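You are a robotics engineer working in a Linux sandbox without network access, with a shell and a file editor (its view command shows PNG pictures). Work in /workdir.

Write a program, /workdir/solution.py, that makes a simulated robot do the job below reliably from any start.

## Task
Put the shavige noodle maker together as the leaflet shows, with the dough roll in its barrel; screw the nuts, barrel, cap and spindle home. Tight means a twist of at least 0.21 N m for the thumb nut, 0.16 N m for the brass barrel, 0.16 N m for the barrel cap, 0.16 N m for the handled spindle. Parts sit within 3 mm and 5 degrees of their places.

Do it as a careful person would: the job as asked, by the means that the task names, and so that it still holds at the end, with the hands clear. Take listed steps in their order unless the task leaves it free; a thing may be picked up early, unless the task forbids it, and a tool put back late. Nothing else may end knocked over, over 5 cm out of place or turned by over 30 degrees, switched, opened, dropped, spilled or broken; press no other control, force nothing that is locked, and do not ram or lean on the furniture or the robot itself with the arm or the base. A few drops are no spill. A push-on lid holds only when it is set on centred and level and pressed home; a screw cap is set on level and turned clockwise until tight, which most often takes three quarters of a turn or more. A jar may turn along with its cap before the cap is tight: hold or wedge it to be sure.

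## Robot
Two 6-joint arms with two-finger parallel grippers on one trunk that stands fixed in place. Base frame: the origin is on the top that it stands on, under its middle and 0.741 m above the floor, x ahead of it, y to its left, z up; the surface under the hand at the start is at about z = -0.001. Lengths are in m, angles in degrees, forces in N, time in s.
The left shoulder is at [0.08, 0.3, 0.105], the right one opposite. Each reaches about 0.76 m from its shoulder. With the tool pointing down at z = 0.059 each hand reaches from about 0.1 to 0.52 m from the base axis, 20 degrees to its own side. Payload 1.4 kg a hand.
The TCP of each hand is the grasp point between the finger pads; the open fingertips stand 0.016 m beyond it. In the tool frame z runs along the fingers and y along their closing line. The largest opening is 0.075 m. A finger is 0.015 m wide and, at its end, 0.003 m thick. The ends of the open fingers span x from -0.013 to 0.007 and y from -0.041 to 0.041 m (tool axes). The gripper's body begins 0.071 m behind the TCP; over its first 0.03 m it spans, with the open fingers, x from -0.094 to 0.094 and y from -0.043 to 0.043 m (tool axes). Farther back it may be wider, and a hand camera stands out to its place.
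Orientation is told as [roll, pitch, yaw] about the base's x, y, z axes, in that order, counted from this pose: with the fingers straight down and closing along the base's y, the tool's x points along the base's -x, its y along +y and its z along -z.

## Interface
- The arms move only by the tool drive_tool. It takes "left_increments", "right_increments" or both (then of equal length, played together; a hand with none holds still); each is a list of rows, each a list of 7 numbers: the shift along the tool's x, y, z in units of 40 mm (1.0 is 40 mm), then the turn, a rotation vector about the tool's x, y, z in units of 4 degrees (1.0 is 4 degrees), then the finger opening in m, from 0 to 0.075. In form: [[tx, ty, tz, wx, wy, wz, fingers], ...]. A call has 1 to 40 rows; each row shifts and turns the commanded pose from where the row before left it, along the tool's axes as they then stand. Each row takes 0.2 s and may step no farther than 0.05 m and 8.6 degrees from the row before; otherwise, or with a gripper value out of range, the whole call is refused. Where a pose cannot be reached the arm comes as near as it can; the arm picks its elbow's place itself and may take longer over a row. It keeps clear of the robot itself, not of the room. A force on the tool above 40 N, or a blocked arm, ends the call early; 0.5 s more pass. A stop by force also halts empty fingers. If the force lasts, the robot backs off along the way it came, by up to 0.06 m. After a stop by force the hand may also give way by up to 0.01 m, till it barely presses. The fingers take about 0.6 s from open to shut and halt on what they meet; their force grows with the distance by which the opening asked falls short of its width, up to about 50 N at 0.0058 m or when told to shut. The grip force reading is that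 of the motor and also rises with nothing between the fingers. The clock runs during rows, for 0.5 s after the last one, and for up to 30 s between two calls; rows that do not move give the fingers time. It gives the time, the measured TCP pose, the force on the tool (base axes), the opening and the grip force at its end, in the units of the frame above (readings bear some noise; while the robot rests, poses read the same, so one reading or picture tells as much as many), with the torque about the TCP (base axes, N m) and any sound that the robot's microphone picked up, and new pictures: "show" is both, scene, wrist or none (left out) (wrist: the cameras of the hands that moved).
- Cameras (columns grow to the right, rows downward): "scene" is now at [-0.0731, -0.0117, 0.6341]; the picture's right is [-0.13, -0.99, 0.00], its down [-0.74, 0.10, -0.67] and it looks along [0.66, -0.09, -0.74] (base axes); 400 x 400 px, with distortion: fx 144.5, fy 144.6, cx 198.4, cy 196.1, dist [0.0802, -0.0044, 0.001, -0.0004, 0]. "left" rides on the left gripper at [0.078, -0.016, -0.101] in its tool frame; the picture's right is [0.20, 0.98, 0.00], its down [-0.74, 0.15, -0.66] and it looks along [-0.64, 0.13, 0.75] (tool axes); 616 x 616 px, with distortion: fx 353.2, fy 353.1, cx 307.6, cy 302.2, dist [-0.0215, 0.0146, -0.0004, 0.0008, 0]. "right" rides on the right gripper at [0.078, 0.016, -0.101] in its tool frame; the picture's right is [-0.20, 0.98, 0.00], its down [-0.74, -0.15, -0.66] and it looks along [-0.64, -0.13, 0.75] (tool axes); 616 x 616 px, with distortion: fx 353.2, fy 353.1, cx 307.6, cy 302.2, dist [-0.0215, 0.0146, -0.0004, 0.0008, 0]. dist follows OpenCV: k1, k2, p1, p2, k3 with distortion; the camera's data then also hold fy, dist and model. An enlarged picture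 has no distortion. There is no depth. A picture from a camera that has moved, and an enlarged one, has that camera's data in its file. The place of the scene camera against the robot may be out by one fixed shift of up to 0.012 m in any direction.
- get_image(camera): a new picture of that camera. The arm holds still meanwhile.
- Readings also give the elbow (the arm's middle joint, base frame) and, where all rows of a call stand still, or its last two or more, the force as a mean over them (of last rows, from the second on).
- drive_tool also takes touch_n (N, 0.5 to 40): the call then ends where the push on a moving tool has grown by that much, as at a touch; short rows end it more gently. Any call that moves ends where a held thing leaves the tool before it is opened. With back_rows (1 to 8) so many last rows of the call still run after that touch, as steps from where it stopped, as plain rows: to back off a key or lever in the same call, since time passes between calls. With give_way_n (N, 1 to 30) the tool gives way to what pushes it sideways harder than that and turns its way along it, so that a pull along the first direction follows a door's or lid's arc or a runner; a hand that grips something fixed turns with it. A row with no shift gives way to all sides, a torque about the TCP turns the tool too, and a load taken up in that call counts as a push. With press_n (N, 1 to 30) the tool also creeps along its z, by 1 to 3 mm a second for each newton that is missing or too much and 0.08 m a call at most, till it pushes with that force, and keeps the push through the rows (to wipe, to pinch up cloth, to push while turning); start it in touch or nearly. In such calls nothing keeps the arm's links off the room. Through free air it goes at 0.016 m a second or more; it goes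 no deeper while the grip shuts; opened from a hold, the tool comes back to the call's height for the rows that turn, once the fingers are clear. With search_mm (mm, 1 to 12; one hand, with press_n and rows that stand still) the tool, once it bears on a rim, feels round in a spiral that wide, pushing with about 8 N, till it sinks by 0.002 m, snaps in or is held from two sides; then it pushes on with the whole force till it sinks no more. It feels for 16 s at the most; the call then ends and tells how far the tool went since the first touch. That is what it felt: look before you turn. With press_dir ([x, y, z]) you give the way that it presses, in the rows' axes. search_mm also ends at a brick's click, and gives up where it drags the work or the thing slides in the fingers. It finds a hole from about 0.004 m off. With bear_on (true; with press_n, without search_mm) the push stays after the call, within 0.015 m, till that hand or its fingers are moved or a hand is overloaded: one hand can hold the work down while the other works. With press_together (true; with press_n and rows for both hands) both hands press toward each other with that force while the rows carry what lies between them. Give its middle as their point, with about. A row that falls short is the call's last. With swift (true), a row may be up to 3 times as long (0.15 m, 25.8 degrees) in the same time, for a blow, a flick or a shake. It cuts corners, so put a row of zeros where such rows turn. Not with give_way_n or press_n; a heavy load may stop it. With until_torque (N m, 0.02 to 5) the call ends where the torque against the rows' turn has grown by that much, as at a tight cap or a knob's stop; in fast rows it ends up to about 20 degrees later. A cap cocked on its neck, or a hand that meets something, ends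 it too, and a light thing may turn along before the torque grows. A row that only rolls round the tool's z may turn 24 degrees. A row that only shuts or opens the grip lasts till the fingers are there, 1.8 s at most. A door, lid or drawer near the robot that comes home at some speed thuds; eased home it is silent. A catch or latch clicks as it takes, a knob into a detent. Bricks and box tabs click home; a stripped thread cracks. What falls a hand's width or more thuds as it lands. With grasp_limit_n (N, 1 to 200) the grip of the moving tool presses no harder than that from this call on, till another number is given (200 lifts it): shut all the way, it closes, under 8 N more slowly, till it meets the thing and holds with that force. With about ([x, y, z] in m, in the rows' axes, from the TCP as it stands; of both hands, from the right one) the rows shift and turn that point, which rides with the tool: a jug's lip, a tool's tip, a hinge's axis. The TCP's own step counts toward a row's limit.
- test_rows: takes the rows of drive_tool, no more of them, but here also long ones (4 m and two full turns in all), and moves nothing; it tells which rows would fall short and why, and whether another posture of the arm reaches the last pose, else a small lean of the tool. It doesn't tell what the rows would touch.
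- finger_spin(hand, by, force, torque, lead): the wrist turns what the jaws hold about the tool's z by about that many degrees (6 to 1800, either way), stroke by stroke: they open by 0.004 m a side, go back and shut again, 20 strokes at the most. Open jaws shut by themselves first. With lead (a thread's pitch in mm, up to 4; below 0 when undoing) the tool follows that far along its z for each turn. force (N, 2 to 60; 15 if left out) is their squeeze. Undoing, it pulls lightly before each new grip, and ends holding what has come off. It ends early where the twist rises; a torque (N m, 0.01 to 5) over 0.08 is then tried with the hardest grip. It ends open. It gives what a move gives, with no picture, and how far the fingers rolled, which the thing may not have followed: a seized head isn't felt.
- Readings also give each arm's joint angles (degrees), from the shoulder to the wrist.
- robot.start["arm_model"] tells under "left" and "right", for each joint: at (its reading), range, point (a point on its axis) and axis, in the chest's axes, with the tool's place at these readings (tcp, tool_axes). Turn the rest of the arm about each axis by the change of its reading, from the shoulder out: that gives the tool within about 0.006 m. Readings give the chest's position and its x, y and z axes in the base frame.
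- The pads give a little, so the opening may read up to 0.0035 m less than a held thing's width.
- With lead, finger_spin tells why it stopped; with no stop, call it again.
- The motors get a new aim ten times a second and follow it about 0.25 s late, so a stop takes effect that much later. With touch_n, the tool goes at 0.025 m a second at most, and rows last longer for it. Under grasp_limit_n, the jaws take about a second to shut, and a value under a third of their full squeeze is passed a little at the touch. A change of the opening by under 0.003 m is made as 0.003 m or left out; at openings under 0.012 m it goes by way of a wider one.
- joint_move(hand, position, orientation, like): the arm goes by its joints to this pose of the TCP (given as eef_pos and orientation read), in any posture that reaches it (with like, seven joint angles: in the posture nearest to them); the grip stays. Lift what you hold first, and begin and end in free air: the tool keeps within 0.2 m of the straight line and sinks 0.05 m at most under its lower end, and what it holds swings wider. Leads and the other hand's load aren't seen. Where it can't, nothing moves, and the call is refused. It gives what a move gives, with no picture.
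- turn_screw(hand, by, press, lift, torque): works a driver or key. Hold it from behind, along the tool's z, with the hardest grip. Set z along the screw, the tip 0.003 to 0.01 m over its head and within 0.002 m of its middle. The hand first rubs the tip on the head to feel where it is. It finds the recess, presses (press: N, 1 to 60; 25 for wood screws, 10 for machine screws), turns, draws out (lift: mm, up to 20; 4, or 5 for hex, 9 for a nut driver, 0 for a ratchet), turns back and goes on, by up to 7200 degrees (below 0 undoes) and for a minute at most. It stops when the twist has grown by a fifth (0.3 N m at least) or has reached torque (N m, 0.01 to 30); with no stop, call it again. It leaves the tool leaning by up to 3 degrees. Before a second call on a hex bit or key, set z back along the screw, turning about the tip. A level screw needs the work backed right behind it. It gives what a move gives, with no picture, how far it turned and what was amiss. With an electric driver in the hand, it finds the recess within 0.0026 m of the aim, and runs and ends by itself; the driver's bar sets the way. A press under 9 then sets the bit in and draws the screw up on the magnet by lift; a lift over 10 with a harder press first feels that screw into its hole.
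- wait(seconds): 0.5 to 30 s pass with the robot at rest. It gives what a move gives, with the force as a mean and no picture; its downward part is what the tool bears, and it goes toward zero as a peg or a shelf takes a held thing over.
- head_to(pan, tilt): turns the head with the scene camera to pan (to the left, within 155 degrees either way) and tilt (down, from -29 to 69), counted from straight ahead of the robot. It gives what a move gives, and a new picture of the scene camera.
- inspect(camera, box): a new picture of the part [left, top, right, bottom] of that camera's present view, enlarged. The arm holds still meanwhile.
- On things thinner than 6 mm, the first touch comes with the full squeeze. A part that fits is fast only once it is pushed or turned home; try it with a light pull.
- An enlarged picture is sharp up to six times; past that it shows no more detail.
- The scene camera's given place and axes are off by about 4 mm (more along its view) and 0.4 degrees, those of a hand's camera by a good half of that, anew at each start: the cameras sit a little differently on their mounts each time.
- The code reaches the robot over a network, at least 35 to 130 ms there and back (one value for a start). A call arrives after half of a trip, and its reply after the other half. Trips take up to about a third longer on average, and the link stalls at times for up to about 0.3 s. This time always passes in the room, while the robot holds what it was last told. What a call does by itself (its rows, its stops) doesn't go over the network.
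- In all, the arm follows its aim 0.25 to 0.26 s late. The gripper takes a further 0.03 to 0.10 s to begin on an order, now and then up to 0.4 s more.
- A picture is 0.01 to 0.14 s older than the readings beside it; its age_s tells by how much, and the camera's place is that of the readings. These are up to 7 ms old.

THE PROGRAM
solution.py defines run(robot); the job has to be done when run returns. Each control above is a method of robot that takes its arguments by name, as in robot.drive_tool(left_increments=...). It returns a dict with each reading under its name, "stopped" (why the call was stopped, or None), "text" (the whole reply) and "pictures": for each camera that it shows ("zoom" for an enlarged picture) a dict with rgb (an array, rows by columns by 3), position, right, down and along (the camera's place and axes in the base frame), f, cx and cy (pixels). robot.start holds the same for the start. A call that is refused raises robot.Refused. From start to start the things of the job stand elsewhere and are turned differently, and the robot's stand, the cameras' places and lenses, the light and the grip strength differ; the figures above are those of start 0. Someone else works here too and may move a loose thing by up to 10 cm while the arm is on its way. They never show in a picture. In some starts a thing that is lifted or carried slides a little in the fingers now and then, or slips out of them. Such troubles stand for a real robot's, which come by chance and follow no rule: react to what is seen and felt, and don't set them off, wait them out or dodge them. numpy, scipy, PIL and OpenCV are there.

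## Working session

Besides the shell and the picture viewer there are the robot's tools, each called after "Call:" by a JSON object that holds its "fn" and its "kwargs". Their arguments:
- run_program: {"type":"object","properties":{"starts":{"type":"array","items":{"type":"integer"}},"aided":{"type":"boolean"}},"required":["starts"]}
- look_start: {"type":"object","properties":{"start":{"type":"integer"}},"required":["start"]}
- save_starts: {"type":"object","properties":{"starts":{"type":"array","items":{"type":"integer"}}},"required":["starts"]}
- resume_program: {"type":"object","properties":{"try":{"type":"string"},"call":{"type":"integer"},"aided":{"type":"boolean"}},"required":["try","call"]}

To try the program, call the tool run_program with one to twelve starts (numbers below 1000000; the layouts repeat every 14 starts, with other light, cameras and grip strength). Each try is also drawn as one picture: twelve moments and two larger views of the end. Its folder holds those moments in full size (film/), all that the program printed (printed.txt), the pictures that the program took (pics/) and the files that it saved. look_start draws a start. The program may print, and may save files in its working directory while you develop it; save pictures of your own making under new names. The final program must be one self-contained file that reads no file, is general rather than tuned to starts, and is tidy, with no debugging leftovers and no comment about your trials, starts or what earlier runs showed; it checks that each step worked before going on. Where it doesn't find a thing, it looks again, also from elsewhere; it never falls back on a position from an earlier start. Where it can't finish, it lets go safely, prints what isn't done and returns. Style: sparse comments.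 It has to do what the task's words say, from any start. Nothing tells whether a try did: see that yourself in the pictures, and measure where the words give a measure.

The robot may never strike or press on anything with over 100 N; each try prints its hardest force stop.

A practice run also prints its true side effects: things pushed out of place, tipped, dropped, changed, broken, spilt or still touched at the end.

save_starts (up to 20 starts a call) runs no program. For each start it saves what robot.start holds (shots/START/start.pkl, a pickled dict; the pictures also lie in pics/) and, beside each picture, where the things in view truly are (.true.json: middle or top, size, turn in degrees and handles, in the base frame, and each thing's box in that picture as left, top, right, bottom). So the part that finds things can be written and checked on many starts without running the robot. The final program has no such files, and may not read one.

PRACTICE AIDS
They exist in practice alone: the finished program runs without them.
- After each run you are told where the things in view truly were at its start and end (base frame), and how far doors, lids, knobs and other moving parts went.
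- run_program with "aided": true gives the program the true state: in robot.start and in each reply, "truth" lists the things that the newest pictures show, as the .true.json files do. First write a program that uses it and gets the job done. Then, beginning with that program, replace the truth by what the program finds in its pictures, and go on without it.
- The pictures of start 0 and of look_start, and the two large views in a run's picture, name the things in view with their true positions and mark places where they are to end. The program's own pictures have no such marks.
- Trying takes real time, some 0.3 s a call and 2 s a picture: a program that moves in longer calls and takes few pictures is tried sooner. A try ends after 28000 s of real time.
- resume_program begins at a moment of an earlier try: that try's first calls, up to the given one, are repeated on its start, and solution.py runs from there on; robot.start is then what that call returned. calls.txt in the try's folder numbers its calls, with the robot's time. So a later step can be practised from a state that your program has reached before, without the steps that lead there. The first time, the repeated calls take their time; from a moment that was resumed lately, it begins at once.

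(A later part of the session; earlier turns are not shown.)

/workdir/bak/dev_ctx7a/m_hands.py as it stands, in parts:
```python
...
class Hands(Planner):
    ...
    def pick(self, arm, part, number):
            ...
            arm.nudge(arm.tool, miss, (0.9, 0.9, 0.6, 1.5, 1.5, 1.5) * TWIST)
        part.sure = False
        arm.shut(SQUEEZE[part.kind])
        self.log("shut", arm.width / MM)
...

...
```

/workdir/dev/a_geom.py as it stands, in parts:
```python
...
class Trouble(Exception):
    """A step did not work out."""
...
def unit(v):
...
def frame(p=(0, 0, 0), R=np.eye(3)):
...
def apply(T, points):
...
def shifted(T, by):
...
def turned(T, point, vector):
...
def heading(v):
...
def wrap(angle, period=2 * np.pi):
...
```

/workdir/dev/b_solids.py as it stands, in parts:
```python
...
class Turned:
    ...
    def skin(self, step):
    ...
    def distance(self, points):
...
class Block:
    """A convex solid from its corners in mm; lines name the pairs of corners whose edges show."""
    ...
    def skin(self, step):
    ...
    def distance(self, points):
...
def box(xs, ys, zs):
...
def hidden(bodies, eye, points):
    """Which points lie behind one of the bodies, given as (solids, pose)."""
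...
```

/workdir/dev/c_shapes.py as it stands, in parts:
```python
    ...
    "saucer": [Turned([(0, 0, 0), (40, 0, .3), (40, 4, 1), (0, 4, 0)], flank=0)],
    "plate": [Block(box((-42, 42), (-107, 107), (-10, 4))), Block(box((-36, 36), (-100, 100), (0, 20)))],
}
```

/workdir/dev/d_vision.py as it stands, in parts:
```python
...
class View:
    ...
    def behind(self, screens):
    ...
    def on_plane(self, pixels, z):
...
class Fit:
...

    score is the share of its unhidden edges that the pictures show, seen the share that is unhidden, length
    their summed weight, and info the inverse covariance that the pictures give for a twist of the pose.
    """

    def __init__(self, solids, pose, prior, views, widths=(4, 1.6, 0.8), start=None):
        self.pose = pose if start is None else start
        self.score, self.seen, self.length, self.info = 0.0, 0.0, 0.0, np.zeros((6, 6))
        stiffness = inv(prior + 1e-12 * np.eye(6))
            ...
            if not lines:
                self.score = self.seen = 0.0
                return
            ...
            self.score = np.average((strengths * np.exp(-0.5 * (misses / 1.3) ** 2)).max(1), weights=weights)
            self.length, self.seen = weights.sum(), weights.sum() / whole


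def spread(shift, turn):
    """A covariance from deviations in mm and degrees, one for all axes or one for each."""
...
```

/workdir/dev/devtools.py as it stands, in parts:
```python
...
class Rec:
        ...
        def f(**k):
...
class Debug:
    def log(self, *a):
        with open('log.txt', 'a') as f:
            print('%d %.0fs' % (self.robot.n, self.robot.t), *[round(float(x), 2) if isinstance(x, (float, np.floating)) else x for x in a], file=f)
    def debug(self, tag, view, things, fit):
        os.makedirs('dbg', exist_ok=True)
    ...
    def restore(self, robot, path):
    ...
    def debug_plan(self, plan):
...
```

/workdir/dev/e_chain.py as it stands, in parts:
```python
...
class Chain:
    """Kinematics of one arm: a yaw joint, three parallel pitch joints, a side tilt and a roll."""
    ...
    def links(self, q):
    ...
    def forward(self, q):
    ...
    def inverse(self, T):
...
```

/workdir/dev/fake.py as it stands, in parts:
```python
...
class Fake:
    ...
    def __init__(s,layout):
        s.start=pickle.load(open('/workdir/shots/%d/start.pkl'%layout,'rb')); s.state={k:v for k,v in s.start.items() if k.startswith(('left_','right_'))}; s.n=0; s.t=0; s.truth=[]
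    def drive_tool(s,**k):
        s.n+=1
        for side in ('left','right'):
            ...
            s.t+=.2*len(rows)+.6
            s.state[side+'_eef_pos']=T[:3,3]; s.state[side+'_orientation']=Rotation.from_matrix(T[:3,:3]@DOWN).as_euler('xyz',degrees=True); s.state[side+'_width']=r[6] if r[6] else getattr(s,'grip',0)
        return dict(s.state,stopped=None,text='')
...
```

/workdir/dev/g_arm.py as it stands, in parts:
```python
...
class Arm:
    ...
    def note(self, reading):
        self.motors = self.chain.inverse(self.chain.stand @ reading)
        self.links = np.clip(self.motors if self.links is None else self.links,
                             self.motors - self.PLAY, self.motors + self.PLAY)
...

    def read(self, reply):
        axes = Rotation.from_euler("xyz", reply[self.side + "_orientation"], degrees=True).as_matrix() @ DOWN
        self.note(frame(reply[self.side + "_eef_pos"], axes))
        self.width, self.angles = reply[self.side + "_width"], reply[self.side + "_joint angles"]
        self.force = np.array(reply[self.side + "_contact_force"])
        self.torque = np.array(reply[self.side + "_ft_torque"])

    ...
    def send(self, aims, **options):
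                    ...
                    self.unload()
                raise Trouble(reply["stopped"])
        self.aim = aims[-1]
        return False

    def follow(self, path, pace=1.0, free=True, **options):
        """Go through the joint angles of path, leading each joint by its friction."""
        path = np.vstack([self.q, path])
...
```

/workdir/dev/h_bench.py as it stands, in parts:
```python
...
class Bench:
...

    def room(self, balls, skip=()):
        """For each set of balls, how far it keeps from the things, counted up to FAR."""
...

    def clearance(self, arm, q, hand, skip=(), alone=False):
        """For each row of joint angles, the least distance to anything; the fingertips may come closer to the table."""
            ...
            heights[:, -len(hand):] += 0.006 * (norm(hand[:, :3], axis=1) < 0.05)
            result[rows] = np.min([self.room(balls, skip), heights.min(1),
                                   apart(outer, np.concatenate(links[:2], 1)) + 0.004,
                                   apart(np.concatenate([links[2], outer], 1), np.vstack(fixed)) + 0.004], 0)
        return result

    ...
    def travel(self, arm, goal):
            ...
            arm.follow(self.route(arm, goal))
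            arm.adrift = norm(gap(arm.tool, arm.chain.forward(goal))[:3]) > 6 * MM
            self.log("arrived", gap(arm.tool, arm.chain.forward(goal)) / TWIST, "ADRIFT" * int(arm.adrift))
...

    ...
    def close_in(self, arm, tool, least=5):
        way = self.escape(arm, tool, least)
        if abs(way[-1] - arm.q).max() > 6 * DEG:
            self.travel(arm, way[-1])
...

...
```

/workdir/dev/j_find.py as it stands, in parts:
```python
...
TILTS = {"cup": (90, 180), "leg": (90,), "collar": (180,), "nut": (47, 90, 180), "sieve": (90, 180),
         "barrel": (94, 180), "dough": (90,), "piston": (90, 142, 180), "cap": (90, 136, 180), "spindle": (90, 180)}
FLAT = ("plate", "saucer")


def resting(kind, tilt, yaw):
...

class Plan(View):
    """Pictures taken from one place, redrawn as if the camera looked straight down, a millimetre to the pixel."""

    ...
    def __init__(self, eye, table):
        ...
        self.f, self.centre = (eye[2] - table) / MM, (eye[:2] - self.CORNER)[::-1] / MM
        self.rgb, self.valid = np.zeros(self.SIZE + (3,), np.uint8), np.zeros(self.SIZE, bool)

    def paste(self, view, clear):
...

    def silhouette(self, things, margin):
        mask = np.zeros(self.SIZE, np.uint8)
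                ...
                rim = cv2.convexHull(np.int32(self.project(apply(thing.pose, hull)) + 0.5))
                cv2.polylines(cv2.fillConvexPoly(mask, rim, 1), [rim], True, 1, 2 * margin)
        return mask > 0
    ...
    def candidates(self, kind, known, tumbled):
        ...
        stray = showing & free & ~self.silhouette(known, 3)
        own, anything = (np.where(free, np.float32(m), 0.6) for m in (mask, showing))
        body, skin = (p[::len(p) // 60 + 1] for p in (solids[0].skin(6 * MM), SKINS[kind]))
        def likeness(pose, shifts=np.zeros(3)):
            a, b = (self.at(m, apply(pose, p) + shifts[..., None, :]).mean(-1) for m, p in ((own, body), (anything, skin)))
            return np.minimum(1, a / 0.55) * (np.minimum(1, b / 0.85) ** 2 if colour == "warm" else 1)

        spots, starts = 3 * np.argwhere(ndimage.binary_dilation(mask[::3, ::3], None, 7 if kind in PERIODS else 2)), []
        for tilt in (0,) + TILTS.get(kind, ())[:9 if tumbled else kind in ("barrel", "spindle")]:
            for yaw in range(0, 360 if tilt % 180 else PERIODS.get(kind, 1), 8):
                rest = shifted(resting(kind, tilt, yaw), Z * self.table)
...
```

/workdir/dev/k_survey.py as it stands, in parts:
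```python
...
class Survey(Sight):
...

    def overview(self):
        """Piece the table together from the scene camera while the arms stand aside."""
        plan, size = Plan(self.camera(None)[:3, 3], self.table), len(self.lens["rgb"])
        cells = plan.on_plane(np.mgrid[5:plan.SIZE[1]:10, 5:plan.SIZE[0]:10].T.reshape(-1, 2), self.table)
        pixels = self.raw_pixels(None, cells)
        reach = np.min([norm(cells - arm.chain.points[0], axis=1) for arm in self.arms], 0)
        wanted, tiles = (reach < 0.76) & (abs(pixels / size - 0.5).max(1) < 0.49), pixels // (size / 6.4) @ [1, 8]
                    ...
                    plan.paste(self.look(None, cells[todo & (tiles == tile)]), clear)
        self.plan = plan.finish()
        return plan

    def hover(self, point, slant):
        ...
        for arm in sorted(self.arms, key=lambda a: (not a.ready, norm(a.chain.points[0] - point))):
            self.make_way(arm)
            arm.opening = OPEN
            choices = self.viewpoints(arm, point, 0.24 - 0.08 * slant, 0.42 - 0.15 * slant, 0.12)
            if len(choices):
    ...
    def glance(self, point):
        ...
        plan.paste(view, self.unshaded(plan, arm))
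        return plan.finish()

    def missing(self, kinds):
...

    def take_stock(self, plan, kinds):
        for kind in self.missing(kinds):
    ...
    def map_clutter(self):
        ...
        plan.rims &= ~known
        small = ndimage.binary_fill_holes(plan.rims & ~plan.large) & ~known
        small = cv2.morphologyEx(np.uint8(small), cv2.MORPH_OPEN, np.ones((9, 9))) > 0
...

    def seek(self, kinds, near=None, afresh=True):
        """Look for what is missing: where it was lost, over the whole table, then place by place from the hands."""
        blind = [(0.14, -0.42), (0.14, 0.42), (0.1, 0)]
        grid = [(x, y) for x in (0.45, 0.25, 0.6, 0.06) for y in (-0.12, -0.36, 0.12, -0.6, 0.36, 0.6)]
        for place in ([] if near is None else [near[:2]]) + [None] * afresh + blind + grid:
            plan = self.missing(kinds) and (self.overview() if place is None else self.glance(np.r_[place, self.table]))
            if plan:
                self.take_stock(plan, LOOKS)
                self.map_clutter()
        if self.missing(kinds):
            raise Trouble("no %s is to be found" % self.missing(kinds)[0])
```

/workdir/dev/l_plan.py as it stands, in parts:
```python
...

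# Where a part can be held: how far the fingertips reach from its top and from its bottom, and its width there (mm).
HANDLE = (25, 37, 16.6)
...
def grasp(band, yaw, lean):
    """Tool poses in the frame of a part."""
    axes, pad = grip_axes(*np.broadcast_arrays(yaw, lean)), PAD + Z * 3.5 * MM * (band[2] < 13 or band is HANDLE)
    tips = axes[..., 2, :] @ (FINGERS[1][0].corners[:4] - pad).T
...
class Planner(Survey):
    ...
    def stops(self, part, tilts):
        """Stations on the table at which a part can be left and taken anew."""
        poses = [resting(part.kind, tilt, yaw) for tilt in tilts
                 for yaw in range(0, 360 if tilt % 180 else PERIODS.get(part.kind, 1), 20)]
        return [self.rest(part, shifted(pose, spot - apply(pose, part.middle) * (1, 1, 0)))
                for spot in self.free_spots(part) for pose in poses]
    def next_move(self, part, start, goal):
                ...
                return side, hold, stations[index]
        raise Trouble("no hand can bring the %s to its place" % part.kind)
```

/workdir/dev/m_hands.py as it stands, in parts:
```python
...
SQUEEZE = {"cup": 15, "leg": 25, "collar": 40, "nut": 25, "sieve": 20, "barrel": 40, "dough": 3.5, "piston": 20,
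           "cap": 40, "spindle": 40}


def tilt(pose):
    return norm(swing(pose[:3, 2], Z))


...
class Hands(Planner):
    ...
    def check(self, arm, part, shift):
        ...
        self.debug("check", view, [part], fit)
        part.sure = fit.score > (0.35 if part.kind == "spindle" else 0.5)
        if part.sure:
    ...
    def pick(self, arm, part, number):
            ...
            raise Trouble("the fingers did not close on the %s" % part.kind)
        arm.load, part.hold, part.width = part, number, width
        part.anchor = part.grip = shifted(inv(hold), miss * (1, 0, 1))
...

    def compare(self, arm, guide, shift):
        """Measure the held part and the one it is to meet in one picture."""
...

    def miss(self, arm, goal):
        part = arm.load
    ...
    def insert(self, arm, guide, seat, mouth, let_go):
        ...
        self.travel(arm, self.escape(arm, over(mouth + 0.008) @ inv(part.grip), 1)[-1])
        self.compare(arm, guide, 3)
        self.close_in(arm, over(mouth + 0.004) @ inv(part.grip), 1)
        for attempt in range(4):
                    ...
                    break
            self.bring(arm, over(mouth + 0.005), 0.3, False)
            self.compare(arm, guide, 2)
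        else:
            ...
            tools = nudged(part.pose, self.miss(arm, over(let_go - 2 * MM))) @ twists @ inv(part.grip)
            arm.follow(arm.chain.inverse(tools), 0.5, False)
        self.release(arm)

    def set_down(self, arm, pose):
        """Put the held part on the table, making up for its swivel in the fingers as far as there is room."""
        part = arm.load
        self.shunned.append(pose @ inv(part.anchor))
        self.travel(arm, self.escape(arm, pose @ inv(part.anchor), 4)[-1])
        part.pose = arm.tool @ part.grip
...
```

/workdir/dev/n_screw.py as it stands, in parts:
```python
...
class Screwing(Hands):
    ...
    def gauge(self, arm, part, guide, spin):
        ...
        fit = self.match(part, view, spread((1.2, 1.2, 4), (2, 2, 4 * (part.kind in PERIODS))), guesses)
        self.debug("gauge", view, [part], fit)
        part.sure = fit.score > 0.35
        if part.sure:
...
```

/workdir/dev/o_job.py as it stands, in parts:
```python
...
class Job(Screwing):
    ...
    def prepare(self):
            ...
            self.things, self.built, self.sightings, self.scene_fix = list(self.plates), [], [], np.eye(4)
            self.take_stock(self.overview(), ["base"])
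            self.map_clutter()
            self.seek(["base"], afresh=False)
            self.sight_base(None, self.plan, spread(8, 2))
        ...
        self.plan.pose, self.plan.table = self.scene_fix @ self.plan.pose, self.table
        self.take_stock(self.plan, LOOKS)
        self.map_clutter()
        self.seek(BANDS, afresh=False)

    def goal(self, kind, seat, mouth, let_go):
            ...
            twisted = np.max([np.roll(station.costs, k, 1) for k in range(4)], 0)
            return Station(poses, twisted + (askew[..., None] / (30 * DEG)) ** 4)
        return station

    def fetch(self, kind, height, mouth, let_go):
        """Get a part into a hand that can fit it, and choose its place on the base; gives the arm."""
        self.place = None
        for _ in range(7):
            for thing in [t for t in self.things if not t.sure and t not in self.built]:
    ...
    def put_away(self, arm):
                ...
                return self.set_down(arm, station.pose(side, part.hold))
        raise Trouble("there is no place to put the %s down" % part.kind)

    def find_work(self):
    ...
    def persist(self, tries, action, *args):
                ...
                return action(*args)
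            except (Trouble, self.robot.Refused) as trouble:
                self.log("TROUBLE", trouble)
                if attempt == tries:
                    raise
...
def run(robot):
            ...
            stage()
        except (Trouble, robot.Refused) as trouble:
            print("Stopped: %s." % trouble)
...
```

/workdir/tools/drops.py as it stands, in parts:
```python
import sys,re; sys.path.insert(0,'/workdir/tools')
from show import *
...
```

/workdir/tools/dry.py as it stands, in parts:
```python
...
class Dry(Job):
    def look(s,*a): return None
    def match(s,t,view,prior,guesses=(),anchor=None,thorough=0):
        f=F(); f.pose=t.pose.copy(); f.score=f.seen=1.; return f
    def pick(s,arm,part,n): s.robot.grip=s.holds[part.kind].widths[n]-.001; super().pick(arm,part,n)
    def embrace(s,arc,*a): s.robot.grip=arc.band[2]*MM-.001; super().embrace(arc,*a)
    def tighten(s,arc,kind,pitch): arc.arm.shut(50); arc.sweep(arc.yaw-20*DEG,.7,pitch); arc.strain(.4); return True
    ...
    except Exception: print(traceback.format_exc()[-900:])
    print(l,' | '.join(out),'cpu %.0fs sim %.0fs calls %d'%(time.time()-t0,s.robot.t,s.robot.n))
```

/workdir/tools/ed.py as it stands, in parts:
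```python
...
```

View /workdir/v/a.png

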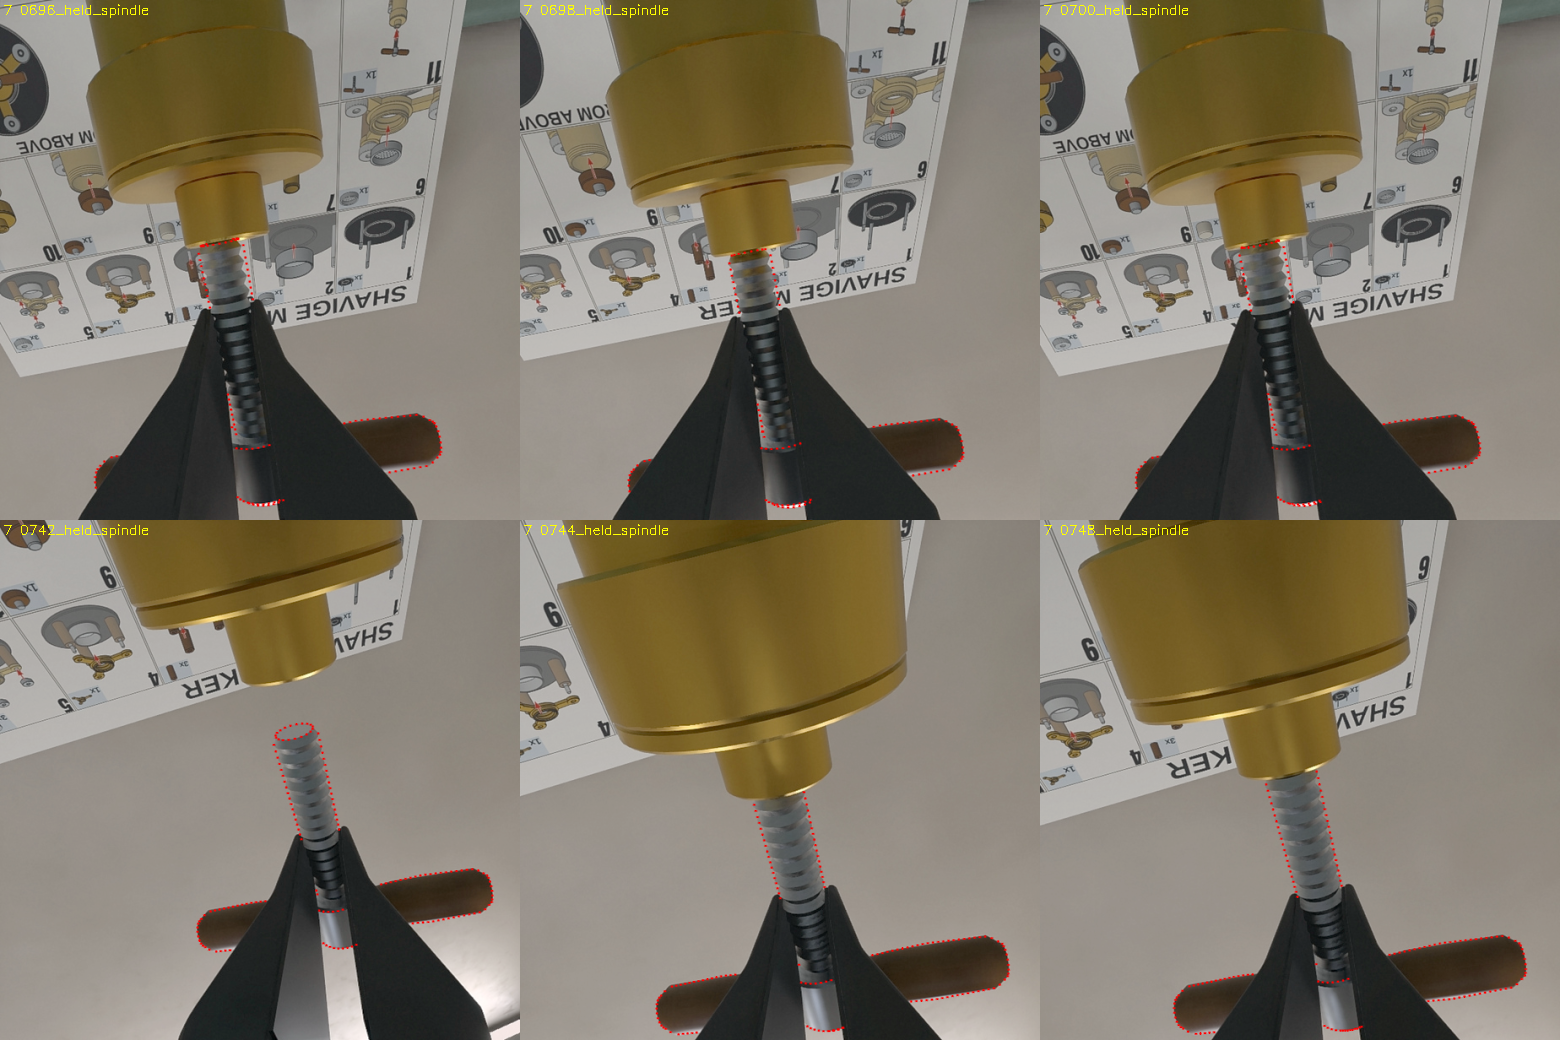

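```bash
cd /workdir && cat > /tmp/e1.py <<'EOF'
import sys; sys.path.insert(0,'/workdir/tools')
from ed import *
# 1. arm
sub('g_arm.py','''        self.motors = self.chain.inverse(self.chain.stand @ reading)
''','''        coarse, fine = np.array(self.angles)[Chain.USED] * DEG, self.chain.inverse(self.chain.stand @ reading)
        self.motors = fine if (abs(fine - coarse) < DEG).all() else coarse
''')
sub('g_arm.py','''        self.note(frame(reply[self.side + "_eef_pos"], axes))
        self.width, self.angles = reply[self.side + "_width"], reply[self.side + "_joint angles"]
''','''        self.width, self.angles = reply[self.side + "_width"], reply[self.side + "_joint angles"]
        self.note(frame(reply[self.side + "_eef_pos"], axes))
''')
sub('g_arm.py','''                raise Trouble(reply["stopped"])
''','''                raise Trouble(reply["stopped"])
            self.adrift |= "out of reach" in reply["text"]
            if "would meet" in reply["text"]:
                self.aim = self.motors
                raise Trouble("the %s arm comes too near the robot" % self.side)
''')
between('h_bench.py','    def room(self','    def clearance','''    def distance(self, balls, things):
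        """For each set of balls, how far it keeps from the things, counted up to FAR."""
        flat, owner = balls.reshape(-1, 4), np.repeat(np.arange(len(balls)), balls.shape[1])
        least, low, high = np.full(len(balls), self.FAR), flat.min(0), flat.max(0)
        for thing in things:
            centre, reach = thing.centre, thing.reach + self.FAR
            if norm(np.clip(centre, low[:3], high[:3]) - centre) > reach + high[3]:
                continue
            near = np.flatnonzero(abs(flat[:, 2] - centre[2]) < reach + flat[:, 3])
            near = near[norm(flat[near, :3] - centre, axis=1) < reach + flat[near, 3]]
            local = apply(inv(thing.pose), flat[near, :3]) + Z * 0.006 * (thing.kind == "saucer")
            for solid in thing.solids:
                np.minimum.at(least, owner[near], solid.distance(local) - flat[near, 3])
        return least

    def room(self, balls, skip=()):
        cells = np.moveaxis(balls[..., :3] - self.corner, -1, 0) / self.CELL
        room = ndimage.map_coordinates(self.clutter, cells, order=1, mode="nearest") - balls[..., 3]
        return np.minimum(room.min(1), self.distance(balls, [t for t in self.things if t not in skip]))

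''')
sub('h_bench.py','''            result[rows] = np.min([self.room(balls, skip), heights.min(1),
                                   apart(outer, np.concatenate(links[:2], 1)) + 0.004,
''','''            # The robot keeps a centimetre clear of itself, going by its readings.
            guarded = carried(arm.chain.forward(q[rows] - arm.offsets), hand + (0, 0, 0, 0.01))
            result[rows] = np.min([self.room(balls, skip), heights.min(1), self.distance(guarded, self.plates),
                                   apart(outer, np.concatenate(links[:2], 1)) - 0.008,
''')
# holds
between('l_plan.py','# Where a part','GAP =','''# Where a part can be held: how far the fingertips reach from its top and from its bottom, its width there,
# and how far beyond the TCP its axis lies (mm).
HANDLE = (25, 37, 16.6, 11.5)
BANDS = {"cup": [(17, 13, 62, 8)], "leg": [(30, 30, 24, 8)], "collar": [(10.5, 19, 49, 8)],
         "nut": [(4, 13.5, 27, 8), (4, 13.5, 27, 12.5)], "sieve": [(6, 9, 41, 8)],
         "barrel": [(30, 45, 49, 8), (3, 12, 58.6, 8)], "dough": [(23, 13, 38, 8)],
         "piston": [(15.5, 25, 14, 8), (3, 14, 41, 8)], "cap": [(6, 20, 58.6, 8)],
         "spindle": [(58, 72, 20, 8), (33, 47, 12, 11.5), (16, 32, 12, 11.5), HANDLE]}
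PAD = np.array([-1, 0, 8]) * MM
''')
sub('l_plan.py','''PAD + Z * 3.5 * MM * (band[2] < 13 or band is HANDLE)''','''np.r_[PAD[:2], band[3] * MM]''')
sub('dev/fake.py','''s.state[side+'_width']=r[6]''','''s.state[side+'_joint angles']=np.insert(s.ch[side].inverse(T)/DEG,2,0); s.state[side+'_width']=r[6]''')
sub('dev/fake.py','''s.truth=[]
''','''s.truth=[]
        s.ch={k:Chain(s.start['arm_model'][k],s.start['chest position']) for k in ('left','right')}
''')
EOF
python /tmp/e1.py; sed -n 1,30p runs/038_start8/log.txt >/dev/null; grep -h "move leg\|move nut\|move collar\|move cup" runs/03[68]_*/log.txt | awk '{print $4,$5,$8}' | sort | uniq -c
```

```text
      6 collar goal 15.0
      1 collar goal 22.5
      3 collar goal 7.5
      8 cup goal -0.0
      1 cup goal 45.0
      3 cup goal 7.5
      1 cup stop -37.5
      1 cup stop 142.5
      1 cup stop 90.0
     21 leg goal 15.0
      6 leg goal 22.5
      1 leg goal 52.5
      4 leg goal 60.0
      5 leg goal 7.5
      1 leg stop -90.0
      1 leg stop 90.0
      1 nut goal -0.0
      3 nut goal -22.5
      8 nut goal 15.0
      2 nut goal 30.0
     18 nut goal 7.5
```

```bash
cd /workdir && cat > /tmp/e2.py <<'EOF'
import sys; sys.path.insert(0,'/workdir/tools')
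from ed import *
sub('j_find.py','"spindle": (90, 180)}','"spindle": (90,)}')
sub('j_find.py','''        self.rgb, self.valid = np.zeros(self.SIZE + (3,), np.uint8), np.zeros(self.SIZE, bool)
''','''        self.wipe()

    def wipe(self):
        self.rgb, self.fresh = np.zeros(self.SIZE + (3,), np.uint8), np.ones(self.SIZE, bool)
        self.valid, self.own = np.zeros((2,) + self.SIZE, bool)
        return self
''')
sub('j_find.py','''    def silhouette(self''','''    def mark_fresh(self, first):
        """Mark where a part may have come to lie since the first overview."""
        if self.pose is first.pose:
            change = np.subtract(*(np.log(cv2.GaussianBlur(np.float32(p.rgb), (0, 0), 1.5) + 6) for p in (self, first)))
            change -= np.median(change[::4, ::4][(self.valid & first.valid)[::4, ::4]], 0)
            self.fresh = cv2.morphologyEx(np.uint8(abs(change).max(2) > 0.09), cv2.MORPH_CLOSE, np.ones((11, 11))) > 0
            self.fresh |= first.own
        else:
            pixels, foreign = np.mgrid[2:self.SIZE[1]:4, 2:self.SIZE[0]:4].T, first.rims & ~first.own
            foreign = np.any([first.at(foreign, self.on_plane(pixels, self.table + z)) for z in (0, 0.012, 0.025)], 0)
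            self.fresh = cv2.resize(np.uint8(foreign), self.SIZE[::-1]) == 0

    def silhouette(self''')
sub('j_find.py','''            a, b = (self.at(m, apply(pose, p) + shifts[..., None, :]).mean(-1) for m, p in ((own, body), (anything, skin)))
            return np.minimum(1, a / 0.55) * (np.minimum(1, b / 0.85) ** 2 if colour == "warm" else 1)
''','''            a, b, c = (self.at(m, apply(pose, p) + shifts[..., None, :]).mean(-1)
                       for m, p in ((tinted, body), (anything, skin), (self.fresh, skin)))
            return (np.minimum(1, a / 0.55) * (np.minimum(1, b / 0.85) ** 2 if colour == "warm" else 1)
                    * np.interp(c, (0.25, 0.6), (STALE, 1)))
''')
sub('j_find.py','own, anything = (','tinted, anything = (')
sub('j_find.py','FLAT = ("plate", "saucer")\n','FLAT = ("plate", "saucer")\nSTALE = 0.6\n')
sub('k_survey.py','''        plan, size = Plan(self.camera(None)[:3, 3], self.table), len(self.lens["rgb"])
''','''        plan = copy.copy(self.plan).wipe() if self.plan else Plan(self.camera(None)[:3, 3], self.table)
''')
sub('k_survey.py','''        pixels = self.raw_pixels(None, cells)
''','''        pixels, size = self.raw_pixels(None, cells), len(self.lens["rgb"])
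''')
sub('k_survey.py','''        self.plan = plan.finish()
        return plan
''','''        return plan.finish()
''')
between('k_survey.py','    def take_stock','        small = ndimage','''    def examine(self, thing):
        """Find out by two close looks how a part lies; tells whether it is there at all."""
        point, views, options = thing.centre, [], []
        ground = self.table + 0.012 * (norm(point[:2] - self.base.pose[:2, 3]) < 0.082)
        for slant in (10 * DEG, 45 * DEG):
            arm = self.hover(point, slant)
            if arm:
                views.append(self.look(arm, point + (thing.reach + 0.028) * np.vstack([np.eye(3), -np.eye(3)])))
        for tilt in (0,) + TILTS[thing.kind] if views else ():
            poses = [resting(thing.kind, tilt, yaw) for yaw in headings(thing.kind, tilt, 10)]
            poses = [shifted(pose, np.r_[(point - apply(pose, thing.middle))[:2], ground]) for pose in poses]
            fits = [self.match(thing, view, spread((8, 8, 3), (2, 2, 5 * (len(poses) > 1))), poses, thorough=True)
                    for view in views]
            fits.sort(key=lambda fit: -fit.evidence)
            options.append((sum(fit.evidence for fit in fits), np.mean([fit.score for fit in fits]), fits[0]))
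            self.log("examine", thing.kind, tilt, *options[-1][:2])
        _, score, fit = max(options, key=lambda option: option[0], default=(0, 0, None))
        if score < LEAST.get(thing.kind, 0.5):
            return False
        thing.pose = fit.pose
        for view in views:
            self.debug("examined", view, [thing], fit)
        return True

    def take_stock(self, plan, kinds):
        for kind in self.missing(kinds):
            found, lost = [], [t.centre for t in self.refuted if t.kind == kind]
            for fit in plan.candidates(kind, self.things, bool(lost)):
                thing = Thing(kind, fit.pose)
                doubts = sum(norm(centre - thing.centre) < 0.015 for centre in lost)
                if kind == "spindle" and fit.pose[2, 2] > 0.9:
                    feet = [apply(t.pose, 6 * MM * Z) for t in self.things if t.kind == "holder"]
                    if feet and norm(feet[0][:2] - thing.centre[:2]) < 0.02:
                        thing.pose[:3, 3] = feet[0]
                    else:
                        doubts += 3
                found.append((fit.score * 0.8 ** doubts / (STALE if lost else 1), thing))
            tried = []
            for score, thing in sorted(found, key=lambda f: -f[0]):
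                if (score < LOOKS[kind][2] or len(tried) > 2 or not self.missing([kind])
                        or any(norm(t.centre - thing.centre) < 0.02 for t in self.things + tried if t.kind == kind)):
                    continue
                self.log("found", kind, score, thing.centre / MM, thing.pose[:3, 2])
                if lost and not self.examine(thing):
                    tried.append(thing)
                    continue
                self.things.append(thing)
                self.plan.own |= self.plan.silhouette([thing], 4 if lost else 11)
                if kind == "base":
                    self.built.append(thing)
                    self.table = plan.table = thing.pose[2, 3]
            self.refuted += tried
        self.map_clutter()
        self.debug_plan(plan)

    def map_clutter(self):
        """Distances to all else that the overview shows: small things are taken as low, large ones as leaning back."""
        plan, known = self.plan, self.plan.own | self.plan.silhouette(self.plates, 11)
''')
sub('k_survey.py','binary_fill_holes(plan.rims & ~plan.large)','binary_fill_holes(plan.rims & ~known & ~plan.large)')
between('k_survey.py','    def seek(self',None,'''    def seek(self, kinds, near=None, afresh=True):
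        """Look for what is missing: where it was lost, over the whole table, then place by place from the hands."""
        blind = [1.25 * thing.centre[:2] for thing in self.built[:1]] + [(0.14, -0.42), (0.14, 0.42), (0.1, 0)]
        grid = [(x, y) for x in (0.45, 0.25, 0.6, 0.06) for y in (-0.12, -0.36, 0.12, -0.6, 0.36, 0.6)]
        for place in ([] if near is None else [near[:2]]) + [None] * afresh + blind + grid:
            plan = self.missing(kinds) and (self.overview() if place is None else self.glance(np.r_[place, self.table]))
            if plan:
                if self.refuted:
                    plan.mark_fresh(self.plan)
                self.take_stock(plan, kinds if self.refuted else LOOKS)
        if self.missing(kinds):
            raise Trouble("no %s is to be found" % self.missing(kinds)[0])
''')
sub('j_find.py','''class Plan(View):''','''def headings(kind, tilt, step):
    return range(0, 360 if tilt % 180 else PERIODS.get(kind, 1), step)


class Plan(View):''')
sub('j_find.py','for yaw in range(0, 360 if tilt % 180 else PERIODS.get(kind, 1), 8):','for yaw in headings(kind, tilt, 8):')
sub('j_find.py','STALE = 0.6\n','STALE = 0.6\nLEAST = {"spindle": 0.35}\n')
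sub('l_plan.py','''        poses = [resting(part.kind, tilt, yaw) for tilt in tilts
                 for yaw in range(0, 360 if tilt % 180 else PERIODS.get(part.kind, 1), 20)]
''','''        poses = [resting(part.kind, tilt, yaw) for tilt in tilts for yaw in headings(part.kind, tilt, 20)]
''')
sub('m_hands.py','(0.35 if part.kind == "spindle" else 0.5)','LEAST.get(part.kind, 0.5)')
sub('d_vision.py','''    score is the share of its unhidden edges that the pictures show, seen the share that is unhidden, length
    their summed weight, and info the inverse covariance that the pictures give for a twist of the pose.
''','''    score is the share of its unhidden edges that the pictures show and seen the share that is unhidden. evidence
    also grows with their length. info is the inverse covariance that the pictures give for a twist of the pose.
''')
sub('d_vision.py','self.score, self.seen, self.length, self.info','self.score, self.seen, self.evidence, self.info')
sub('d_vision.py','self.score = self.seen = 0.0','self.score = self.seen = self.evidence = 0.0')
sub('d_vision.py','self.length, self.seen = weights.sum(), weights.sum() / whole','self.seen, self.evidence = weights.sum() / whole, (self.score - 0.3) * np.sqrt(weights.sum())')
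sub('o_job.py','''            self.take_stock(self.overview(), ["base"])
            self.map_clutter()
''','''            self.plan = None
            self.plan = self.overview()
            self.take_stock(self.plan, ["base"])
''')
sub('o_job.py','''        self.take_stock(self.plan, LOOKS)
        self.map_clutter()
''','''        self.take_stock(self.plan, LOOKS)
''')
sub('o_job.py','''            return Station(poses, twisted + (askew[..., None] / (30 * DEG)) ** 4)
        return station
''','''            return Station(poses, twisted + (askew[..., None] / (30 * DEG)) ** 4)
        if kind in ("leg", "collar", "nut"):
            # The thin studs can only be sighted from well above.
            leans = np.arccos(-self.holds[kind].tools[:, 2, 2].clip(-1, 1))
            return Station(poses, station.costs + (np.maximum(leans - 25 * DEG, 0) / (6 * DEG)) ** 2)
        return station
''')
EOF
python /tmp/e2.py; grep -n "refuted" dev/?_*.py | cut -c1-150
```

```text
dev/k_survey.py:9:        self.plan, self.refuted = None, []
dev/k_survey.py:76:        self.refuted.append(thing)
dev/k_survey.py:104:            found, lost = [], [t.centre for t in self.refuted if t.kind == kind]
dev/k_survey.py:129:            self.refuted += tried
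dev/k_survey.py:154:                if self.refuted:
dev/k_survey.py:156:                self.take_stock(plan, kinds if self.refuted else LOOKS)
dev/o_job.py:57:            self.seek([kind], self.refuted[-1].centre if self.refuted else None)
```

```bash
cd /workdir && cat > /tmp/e3.py <<'EOF'
import sys; sys.path.insert(0,'/workdir/tools')
from ed import *
sub('k_survey.py','def overview(self):','def overview(self, plan):')
sub('k_survey.py','''        plan = copy.copy(self.plan).wipe() if self.plan else Plan(self.camera(None)[:3, 3], self.table)
''','')
sub('k_survey.py','''            plan = self.missing(kinds) and (self.overview() if place is None else self.glance(np.r_[place, self.table]))
''','''            if not self.missing(kinds):
                return
            plan = self.overview(copy.copy(self.plan).wipe()) if place is None else self.glance(np.r_[place, self.table])
''')
sub('o_job.py','''            self.plan = None
            self.plan = self.overview()
''','''            self.plan = self.overview(Plan(self.camera(None)[:3, 3], self.table))
''')
sub('l_plan.py','''        raise Trouble("no hand can bring''','''        part.sure = False
        raise Trouble("no hand can bring''')
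sub('h_bench.py','[:3]) > 6 * MM','[:3]) > (12 if arm.load else 6) * MM')
sub('h_bench.py','        if abs(way[-1] - arm.q).max() > 6 * DEG:','        if arm.adrift or abs(way[-1] - arm.q).max() > 6 * DEG:')
sub('m_hands.py','arm.load, part.hold, part.width = part, number, width','arm.load, part.hold, part.width, part.source, part.witness = part, number, width, part.pose, None')
between('m_hands.py','    def compare(self','    def miss(self','''    def call_witness(self, arm):
        """Bring the other hand's camera to where it sees the held part from the side."""
        other, points = self.other(arm), apply(arm.tool @ arm.load.grip, arm.load.skin[::4])
        middle = points.mean(0)
        choices = self.viewpoints(other, middle, 0.22, 0.5, 0.15, 1500)
        if other.ready and len(choices):
            eyes = (other.chain.forward(choices) @ other.mount)[:, :3, 3]
            across = abs(np.cross(unit(eyes - middle), self.camera(arm)[:3, 3] - middle)[:, 2])
            shown = [1 - hidden(gripper(arm.tool, arm.width), eye, points).mean() for eye in eyes]
            self.travel(other, choices[(across * shown).argmax()])
            arm.regain_aim()
            arm.load.witness, other.adrift = other, True

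    def cross_check(self, arm, guide):
        """Let the witness measure what the holding hand sees poorly: how far from it the held part is, and leans."""
        part = arm.load
        view = self.look(part.witness, around([part, guide], 0.012)).behind(gripper(arm.tool, arm.width))
        fit = self.match(guide, view, spread(3, 0.3), [guide.pose])
        self.debug("side", view, [guide], fit)
        if fit.score > 0.45 and fit.seen > 0.1:
            view.pose = guide.pose @ inv(fit.pose) @ view.pose
            axes = np.kron(np.eye(2), rot(Z * heading(part.centre - self.camera(arm)[:3, 3])))
            guesses = [turned(part.pose, part.centre, axes[:3, 1] * lean * DEG) for lean in range(-6, 7, 3)]
            prior = axes @ spread((3, 0, 1.5), (0, 3, 3 * (part.kind == "spindle"))) @ axes.T
            fit = self.match(part, view, prior, guesses)
            self.debug("cross", view, [part], fit)
            if fit.score > 0.45 and fit.seen > 0.3:
                part.pose, part.grip = fit.pose, inv(arm.tool) @ fit.pose

    def compare(self, arm, guide, shift):
        """Measure the held part and the one it is to meet in one picture."""
        arm.load.pose = arm.tool @ arm.load.grip
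        view = self.look(arm, around([arm.load, guide], (3 * shift + 3) * MM))
        self.track_load(arm, view, shift > 1)
        self.track_work(guide, view, shift)
        if arm.load.witness:
            self.cross_check(arm, guide)

''')
sub('m_hands.py','''        self.compare(arm, guide, 3)
''','''        if part.kind in WITNESSED:
            self.call_witness(arm)
        self.compare(arm, guide, 3)
''')
sub('m_hands.py','''            self.bring(arm, over(mouth + 0.005), 0.3, False)
''','''            self.bring(arm, over(mouth + 0.007), 0.3, False)
            if attempt and not part.witness:
                self.call_witness(arm)
''')
sub('m_hands.py','''            arm.follow(arm.chain.inverse(tools), 0.5, False)
        self.release(arm)
''','''            arm.follow(arm.chain.inverse(tools), 0.5, False)
        self.release(arm)
        self.make_way(arm)
''')
sub('m_hands.py','''        self.shunned.append(pose @ inv(part.anchor))
''','''        self.make_way(arm)
        self.shunned.append(pose @ inv(part.anchor))
''')
sub('m_hands.py','''

def tilt(pose):''','''WITNESSED = ("spindle",)


def tilt(pose):''')
sub('m_hands.py','"spindle": 40}WITNESSED','"spindle": 40}\nWITNESSED') if '"spindle": 40}WITNESSED' in open('/workdir/dev/m_hands.py').read() else 0
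sub('n_screw.py','''        self.debug("gauge", view, [part], fit)
''','''        if fit.score < 0.45:
            cocked = self.match(part, view, spread((3, 3, 6), (8, 8, 4 * (part.kind in PERIODS))),
                                np.vstack([guesses, shifted(guesses, 0.012 * Z)]), thorough=True)
            fit = cocked if cocked.score > max(fit.score + 0.1, 0.5) else fit
        self.debug("gauge", view, [part], fit)
''')
sub('o_job.py','''        raise Trouble("there is no place to put the %s down" % part.kind)
''','''        return self.set_down(arm, part.source)
''')
sub('o_job.py','''            except (Trouble, self.robot.Refused) as trouble:
                self.log("TROUBLE", trouble)
''','''            except (Trouble, ValueError, self.robot.Refused) as trouble:
                self.log("TROUBLE", trouble)
''')
sub('o_job.py','except (Trouble, robot.Refused) as trouble:','except (Trouble, ValueError, robot.Refused) as trouble:')
sub('devtools.py','''        with open('log.txt', 'a') as f:
''','''        with open('log.txt', 'a') as f:
            if isinstance(a[-1], ValueError): import traceback; f.write(traceback.format_exc()); a += ('VALUEERROR',)
''')
EOF
python /tmp/e3.py; sed -n 1,12p dev/m_hands.py; python - <<'EOF'
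s=open('/workdir/tools/dry.py').read()
s=s.replace("    def look(s,*a): return None\n","    def look(s,*a): return None\n    def cross_check(s,arm,g):\n        m=arm.load.centre; a,b=(unit(s.camera(x)[:3,3]-m) for x in (arm,arm.load.witness)); s.wit='wit az%.0f el%.0f d%.2f'%(abs(wrap(heading(a)-heading(b)))/DEG,np.arcsin(b[2])/DEG,norm(s.camera(arm.load.witness)[:3,3]-m))\n    wit='NO WITNESS'\n")
s=s.replace("print(l,' | '.join(out),","print(l,' | '.join(out),s.wit,")
open('/workdir/tools/dry.py','w').write(s)
EOF
timeout 570 tools/par.sh tools/dry.py
```

```text
from l_plan import *

SQUEEZE = {"cup": 15, "leg": 25, "collar": 40, "nut": 25, "sieve": 20, "barrel": 40, "dough": 3.5, "piston": 20,
           "cap": 40, "spindle": 40}
WITNESSED = ("spindle",)


def tilt(pose):
    return norm(swing(pose[:3, 2], Z))


def grips(arm, part, width):
0 barr R l-45 | spin* R l120 | spin L l67 | [ 30.  -1.  89.  32. -52.] wit az97 el38 d0.27 cpu 62s sim 867s calls 468
1 barr R l-45 | cap R l45 | spin* R l-127 | spin R l67 | [ 30. -46.  44.  44.  49.] NO WITNESS cpu 50s sim 742s calls 450
2 barr R l-67 | spin R l75 | [ 35. -40.  60.   9. -46.] NO WITNESS cpu 49s sim 730s calls 444
3 barr L l-45 | spin R l37 | [ 40. -12.  98.  98.   6.] wit az102 el32 d0.32 cpu 49s sim 843s calls 461
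4 barr R l67 | pist R l52 | [ 30. -40.  60.  60.  26.] NO WITNESS cpu 49s sim 729s calls 442
5 barr* R l97 | barr R l59 | spin* R l-14 | spin R l75 | [ 30. -50.  30.  30.  58.] NO WITNESS cpu 76s sim 761s calls 463
Traceback (most recent call last):
  File "/workdir/tools/dry.py", line 22, in <module>
    for st in STEPS: s.step(*st)
                     ~~~~~~^^^^^
  File "/workdir/dev/o_job.py", line 99, in step
    arm = self.fetch(kind, height, mouth, let_go)
  File "/workdir/dev/o_job.py", line 63, in fetch
    side, hold, station = self.next_move(parts[i], starts[i], goals[j])
                          ~~~~~~~~~~~~~~^^^^^^^^^^^^^^^^^^^^^^^^^^^^^^^
  File "/workdir/dev/l_plan.py", line 133, in next_move
    raise Trouble("no hand can bring the %s to its place" % part.kind)
a_geom.Trouble: no hand can bring the nut to its place

6  NO WITNESS cpu 43s sim 371s calls 181
7 spin* R l135 | spin L l67 | [ 35.  -5.  95.  36. -54.] wit az95 el38 d0.27 cpu 61s sim 888s calls 494
Traceback (most recent call last):
  File "/workdir/tools/dry.py", line 22, in <module>
    for st in STEPS: s.step(*st)
                     ~~~~~~^^^^^
  File "/workdir/dev/o_job.py", line 99, in step
    arm = self.fetch(kind, height, mouth, let_go)
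  File "/workdir/dev/o_job.py", line 63, in fetch
    side, hold, station = self.next_move(parts[i], starts[i], goals[j])
                          ~~~~~~~~~~~~~~^^^^^^^^^^^^^^^^^^^^^^^^^^^^^^^
  File "/workdir/dev/l_plan.py", line 133, in next_move
    raise Trouble("no hand can bring the %s to its place" % part.kind)
a_geom.Trouble: no hand can bring the cap to its place

8 barr R l82 NO WITNESS cpu 57s sim 606s calls 314
9 barr R l75 | spin* R l135 | spin L l67 | [ 35. -16.  94.  29. -60.] wit az116 el30 d0.28 cpu 62s sim 869s calls 468
10 spin R l37 | [ 25. -47.  33.  33.  16.] NO WITNESS cpu 36s sim 705s calls 441
11 barr R l82 | spin* R l-112 | spin R l67 | [ 25. -27.  53.  53.  56.] NO WITNESS cpu 66s sim 731s calls 450
12 barr R l-52 | spin R l37 | [ 30. -14.  76.  76.  14.] wit az87 el32 d0.32 cpu 43s sim 767s calls 451
13 barr R l75 | spin* R l112 | spin R l67 | [  40. -104.    6.  -52.  -53.] wit az49 el33 d0.28 cpu 60s sim 833s calls 487
```

```bash
cd /workdir && cat > /tmp/t.py <<'EOF'
import sys; sys.path.insert(0,'/workdir/dev')
from offl import *
for l in range(14):
    th=pickle.load(open('/workdir/v/world%d.pkl'%l,'rb'))[0]; T=[Thing(k,p) for k,p in th]; pl=[t for t in T if t.kind=='plate']
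    out=[]
    for t in T:
        if t.kind in BANDS:
            d=min(p.solids[1].distance(apply(inv(p.pose)@t.pose,t.skin)*(1,1,0)+(0,0,.01)).min() for p in pl)
            if d<.035: out.append('%s %s d%.0f'%(t.kind,(t.centre[:2]/MM).round(),d/MM))
    print(l,'base',[(t.centre[:2]/MM).round() for t in T if t.kind=='base'][0],out)
print([p.pose[:3,3] for p in pl])
for l,kind in ((6,'nut'),(8,'cap')):
    s=world(Job,l); H=s.holds[kind]
    for part in [t for t in s.things if t.kind==kind]:
        st=s.rest(part,part.pose); print(l,part.centre/MM,st.best.min(1))
for r in ('038_start6','038_start8','038_start1','038_start3','038_start7','038_start9'):
    d=pickle.load(open('/workdir/runs/%s/state_0.pkl'%r,'rb')); T=d['things']; pl=T[:2]; out=[]
    for t in T:
        if t.kind in BANDS:
            dd=min(p.solids[1].distance(apply(inv(p.pose)@t.pose,t.skin)*(1,1,0)+(0,0,.01)).min() for p in pl)
            if dd<.035: out.append('%s %s d%.0f'%(t.kind,(t.centre[:2]/MM).round(),dd/MM))
    print(r,[(p.pose[:3,3]/MM).round() for p in pl],out)
EOF
python /tmp/t.py
```

```text
0 base [329. -45.] ['cap [ 149. -187.] d24']
1 base [ 351. -305.] []
2 base [ 303. -256.] ['sieve [  69. -451.] d30', 'nut [ 120. -190.] d10']
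3 base [282. -96.] []
4 base [ 338. -251.] ['barrel [ 167. -405.] d27']
5 base [ 297. -340.] []
6 base [304. -42.] ['nut [ 88. 182.] d4']
7 base [332. -29.] ['nut [133. 252.] d24']
8 base [342. -75.] ['cap [  66. -169.] d2']
9 base [316. -89.] ['cup [ 152. -189.] d25']
10 base [ 327. -333.] []
11 base [ 328. -238.] []
12 base [ 320. -143.] ['cup [ 147. -423.] d21']
13 base [340. -18.] []
[array([0.06, 0.3 , 0.  ]), array([ 0.06, -0.3 ,  0.  ])]
6 [ 87.98 182.36  -0.46] [inf inf]
6 [136.38 119.67  -0.19] [0.28 0.77]
6 [443.88  59.74  -0.59] [1.03 1.87]
8 [  66.39 -168.62   19.89] [10.91   inf]
038_start6 [array([ 57., 299.,  -1.]), array([  58., -299.,    2.])] ['nut [ 92. 183.] d2']
038_start8 [array([ 59., 301.,  -0.]), array([  67., -304.,    1.])] ['cap [  64. -163.] d11', 'leg [142. 271.] d34']
038_start1 [array([ 57., 303.,   0.]), array([  57., -303.,    1.])] ['sieve [ 137. -375.] d25']
038_start3 [array([ 62., 300.,  -0.]), array([  60., -302.,    2.])] ['nut [146. 195.] d34']
038_start7 [array([ 68., 302.,   0.]), array([  45., -299.,    2.])] ['nut [136. 246.] d18']
038_start9 [array([ 75., 302.,  -1.]), array([  63., -296.,    1.])] ['cup [ 147. -198.] d18']
```

```bash
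cd /workdir && cat > /tmp/e4.py <<'EOF'
import sys; sys.path.insert(0,'/workdir/tools')
from ed import *
sub('c_shapes.py','[Block(box((-42, 42), (-107, 107), (-10, 4))), Block(box((-36','[Block(box((-36')
sub('j_find.py','True, 1, 2 * margin)','True, 1, 2 * margin + 16 * (thing.kind == "plate"))')
sub('h_bench.py','hand + (0, 0, 0, 0.01))','hand + (0, 0, 0, 0.008))')
sub('m_hands.py','middle, 0.22, 0.5, 0.15, 1500)','middle, 0.22, 0.75, 0.15, 2000)')
EOF
python /tmp/e4.py; cat > /tmp/t.py <<'EOF'
import sys; sys.path.insert(0,'/workdir/dev')
from offl import *
def lean(H,h): return np.arctan2(-H.tools[h][2, 0], -H.tools[h][2, 2]) / DEG
def show(s,kind):
    H=s.holds[kind]
    part=min([t for t in s.things if t.kind==kind],key=lambda t:t.centre[0])
    st=s.rest(part,part.pose); print(part.centre/MM)
    for side in (0,1):
        print(side,[(int(lean(H,h)),int(heading((st.pose(side,h)@H.tools[h])[:3,1])/DEG-90),round(st.best[side,h]),round(H.costs[h])) for h in np.argsort(st.best[side])[:8] if st.best[side,h]<99])
for l,kind in ((6,'nut'),(8,'cap'),(2,'nut')):
    s=world(Job,l); show(s,kind)
    if l==2: break
    H=s.holds; r=s.robot
    Debug.restore(s,r,'/workdir/runs/038_start%d/state_0.pkl'%l); s.holds=H; show(s,kind)
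EOF
python /tmp/t.py
```

```text
[ 87.98 182.36  -0.46]
0 []
1 [(45, -260, 9, 3), (37, -260, 10, 3), (45, -260, 11, 0), (29, -260, 12, 3), (37, -260, 12, 0), (22, -260, 13, 3), (29, -260, 14, 0)]
[ 91.8  182.86  -1.35]
0 []
1 [(29, -250, 3, 3), (45, -250, 3, 3), (22, -250, 3, 3), (37, -250, 4, 3), (45, -250, 4, 0), (29, -250, 4, 0), (15, -239, 5, 3), (22, -239, 5, 0)]
[  66.39 -168.62   19.89]
0 [(22, -100, 8, 0), (45, -110, 11, 0), (7, -90, 11, 0), (29, -100, 11, 0), (15, -100, 16, 0), (37, -100, 18, 0)]
1 []
[  64.17 -163.02   17.72]
0 [(29, -110, 2, 0), (37, -110, 2, 0), (45, -110, 3, 0), (22, -110, 3, 0)]
1 [(-15, 60, 2, 0), (-7, 60, 2, 0), (-22, 60, 3, 0), (-29, 60, 4, 0), (0, 60, 4, 0)]
[ 120.33 -190.22    5.44]
0 [(22, -140, 2, 3), (22, -140, 2, 0), (15, -140, 2, 3), (15, -140, 3, 0), (29, -130, 3, 3), (37, -130, 3, 3), (37, -130, 3, 0), (29, -130, 4, 0)]
1 [(-7, 9, 6, 3), (-7, 9, 6, 0), (-15, 0, 6, 0), (-15, 0, 6, 3), (-22, -9, 7, 3), (-22, -9, 10, 0)]
```

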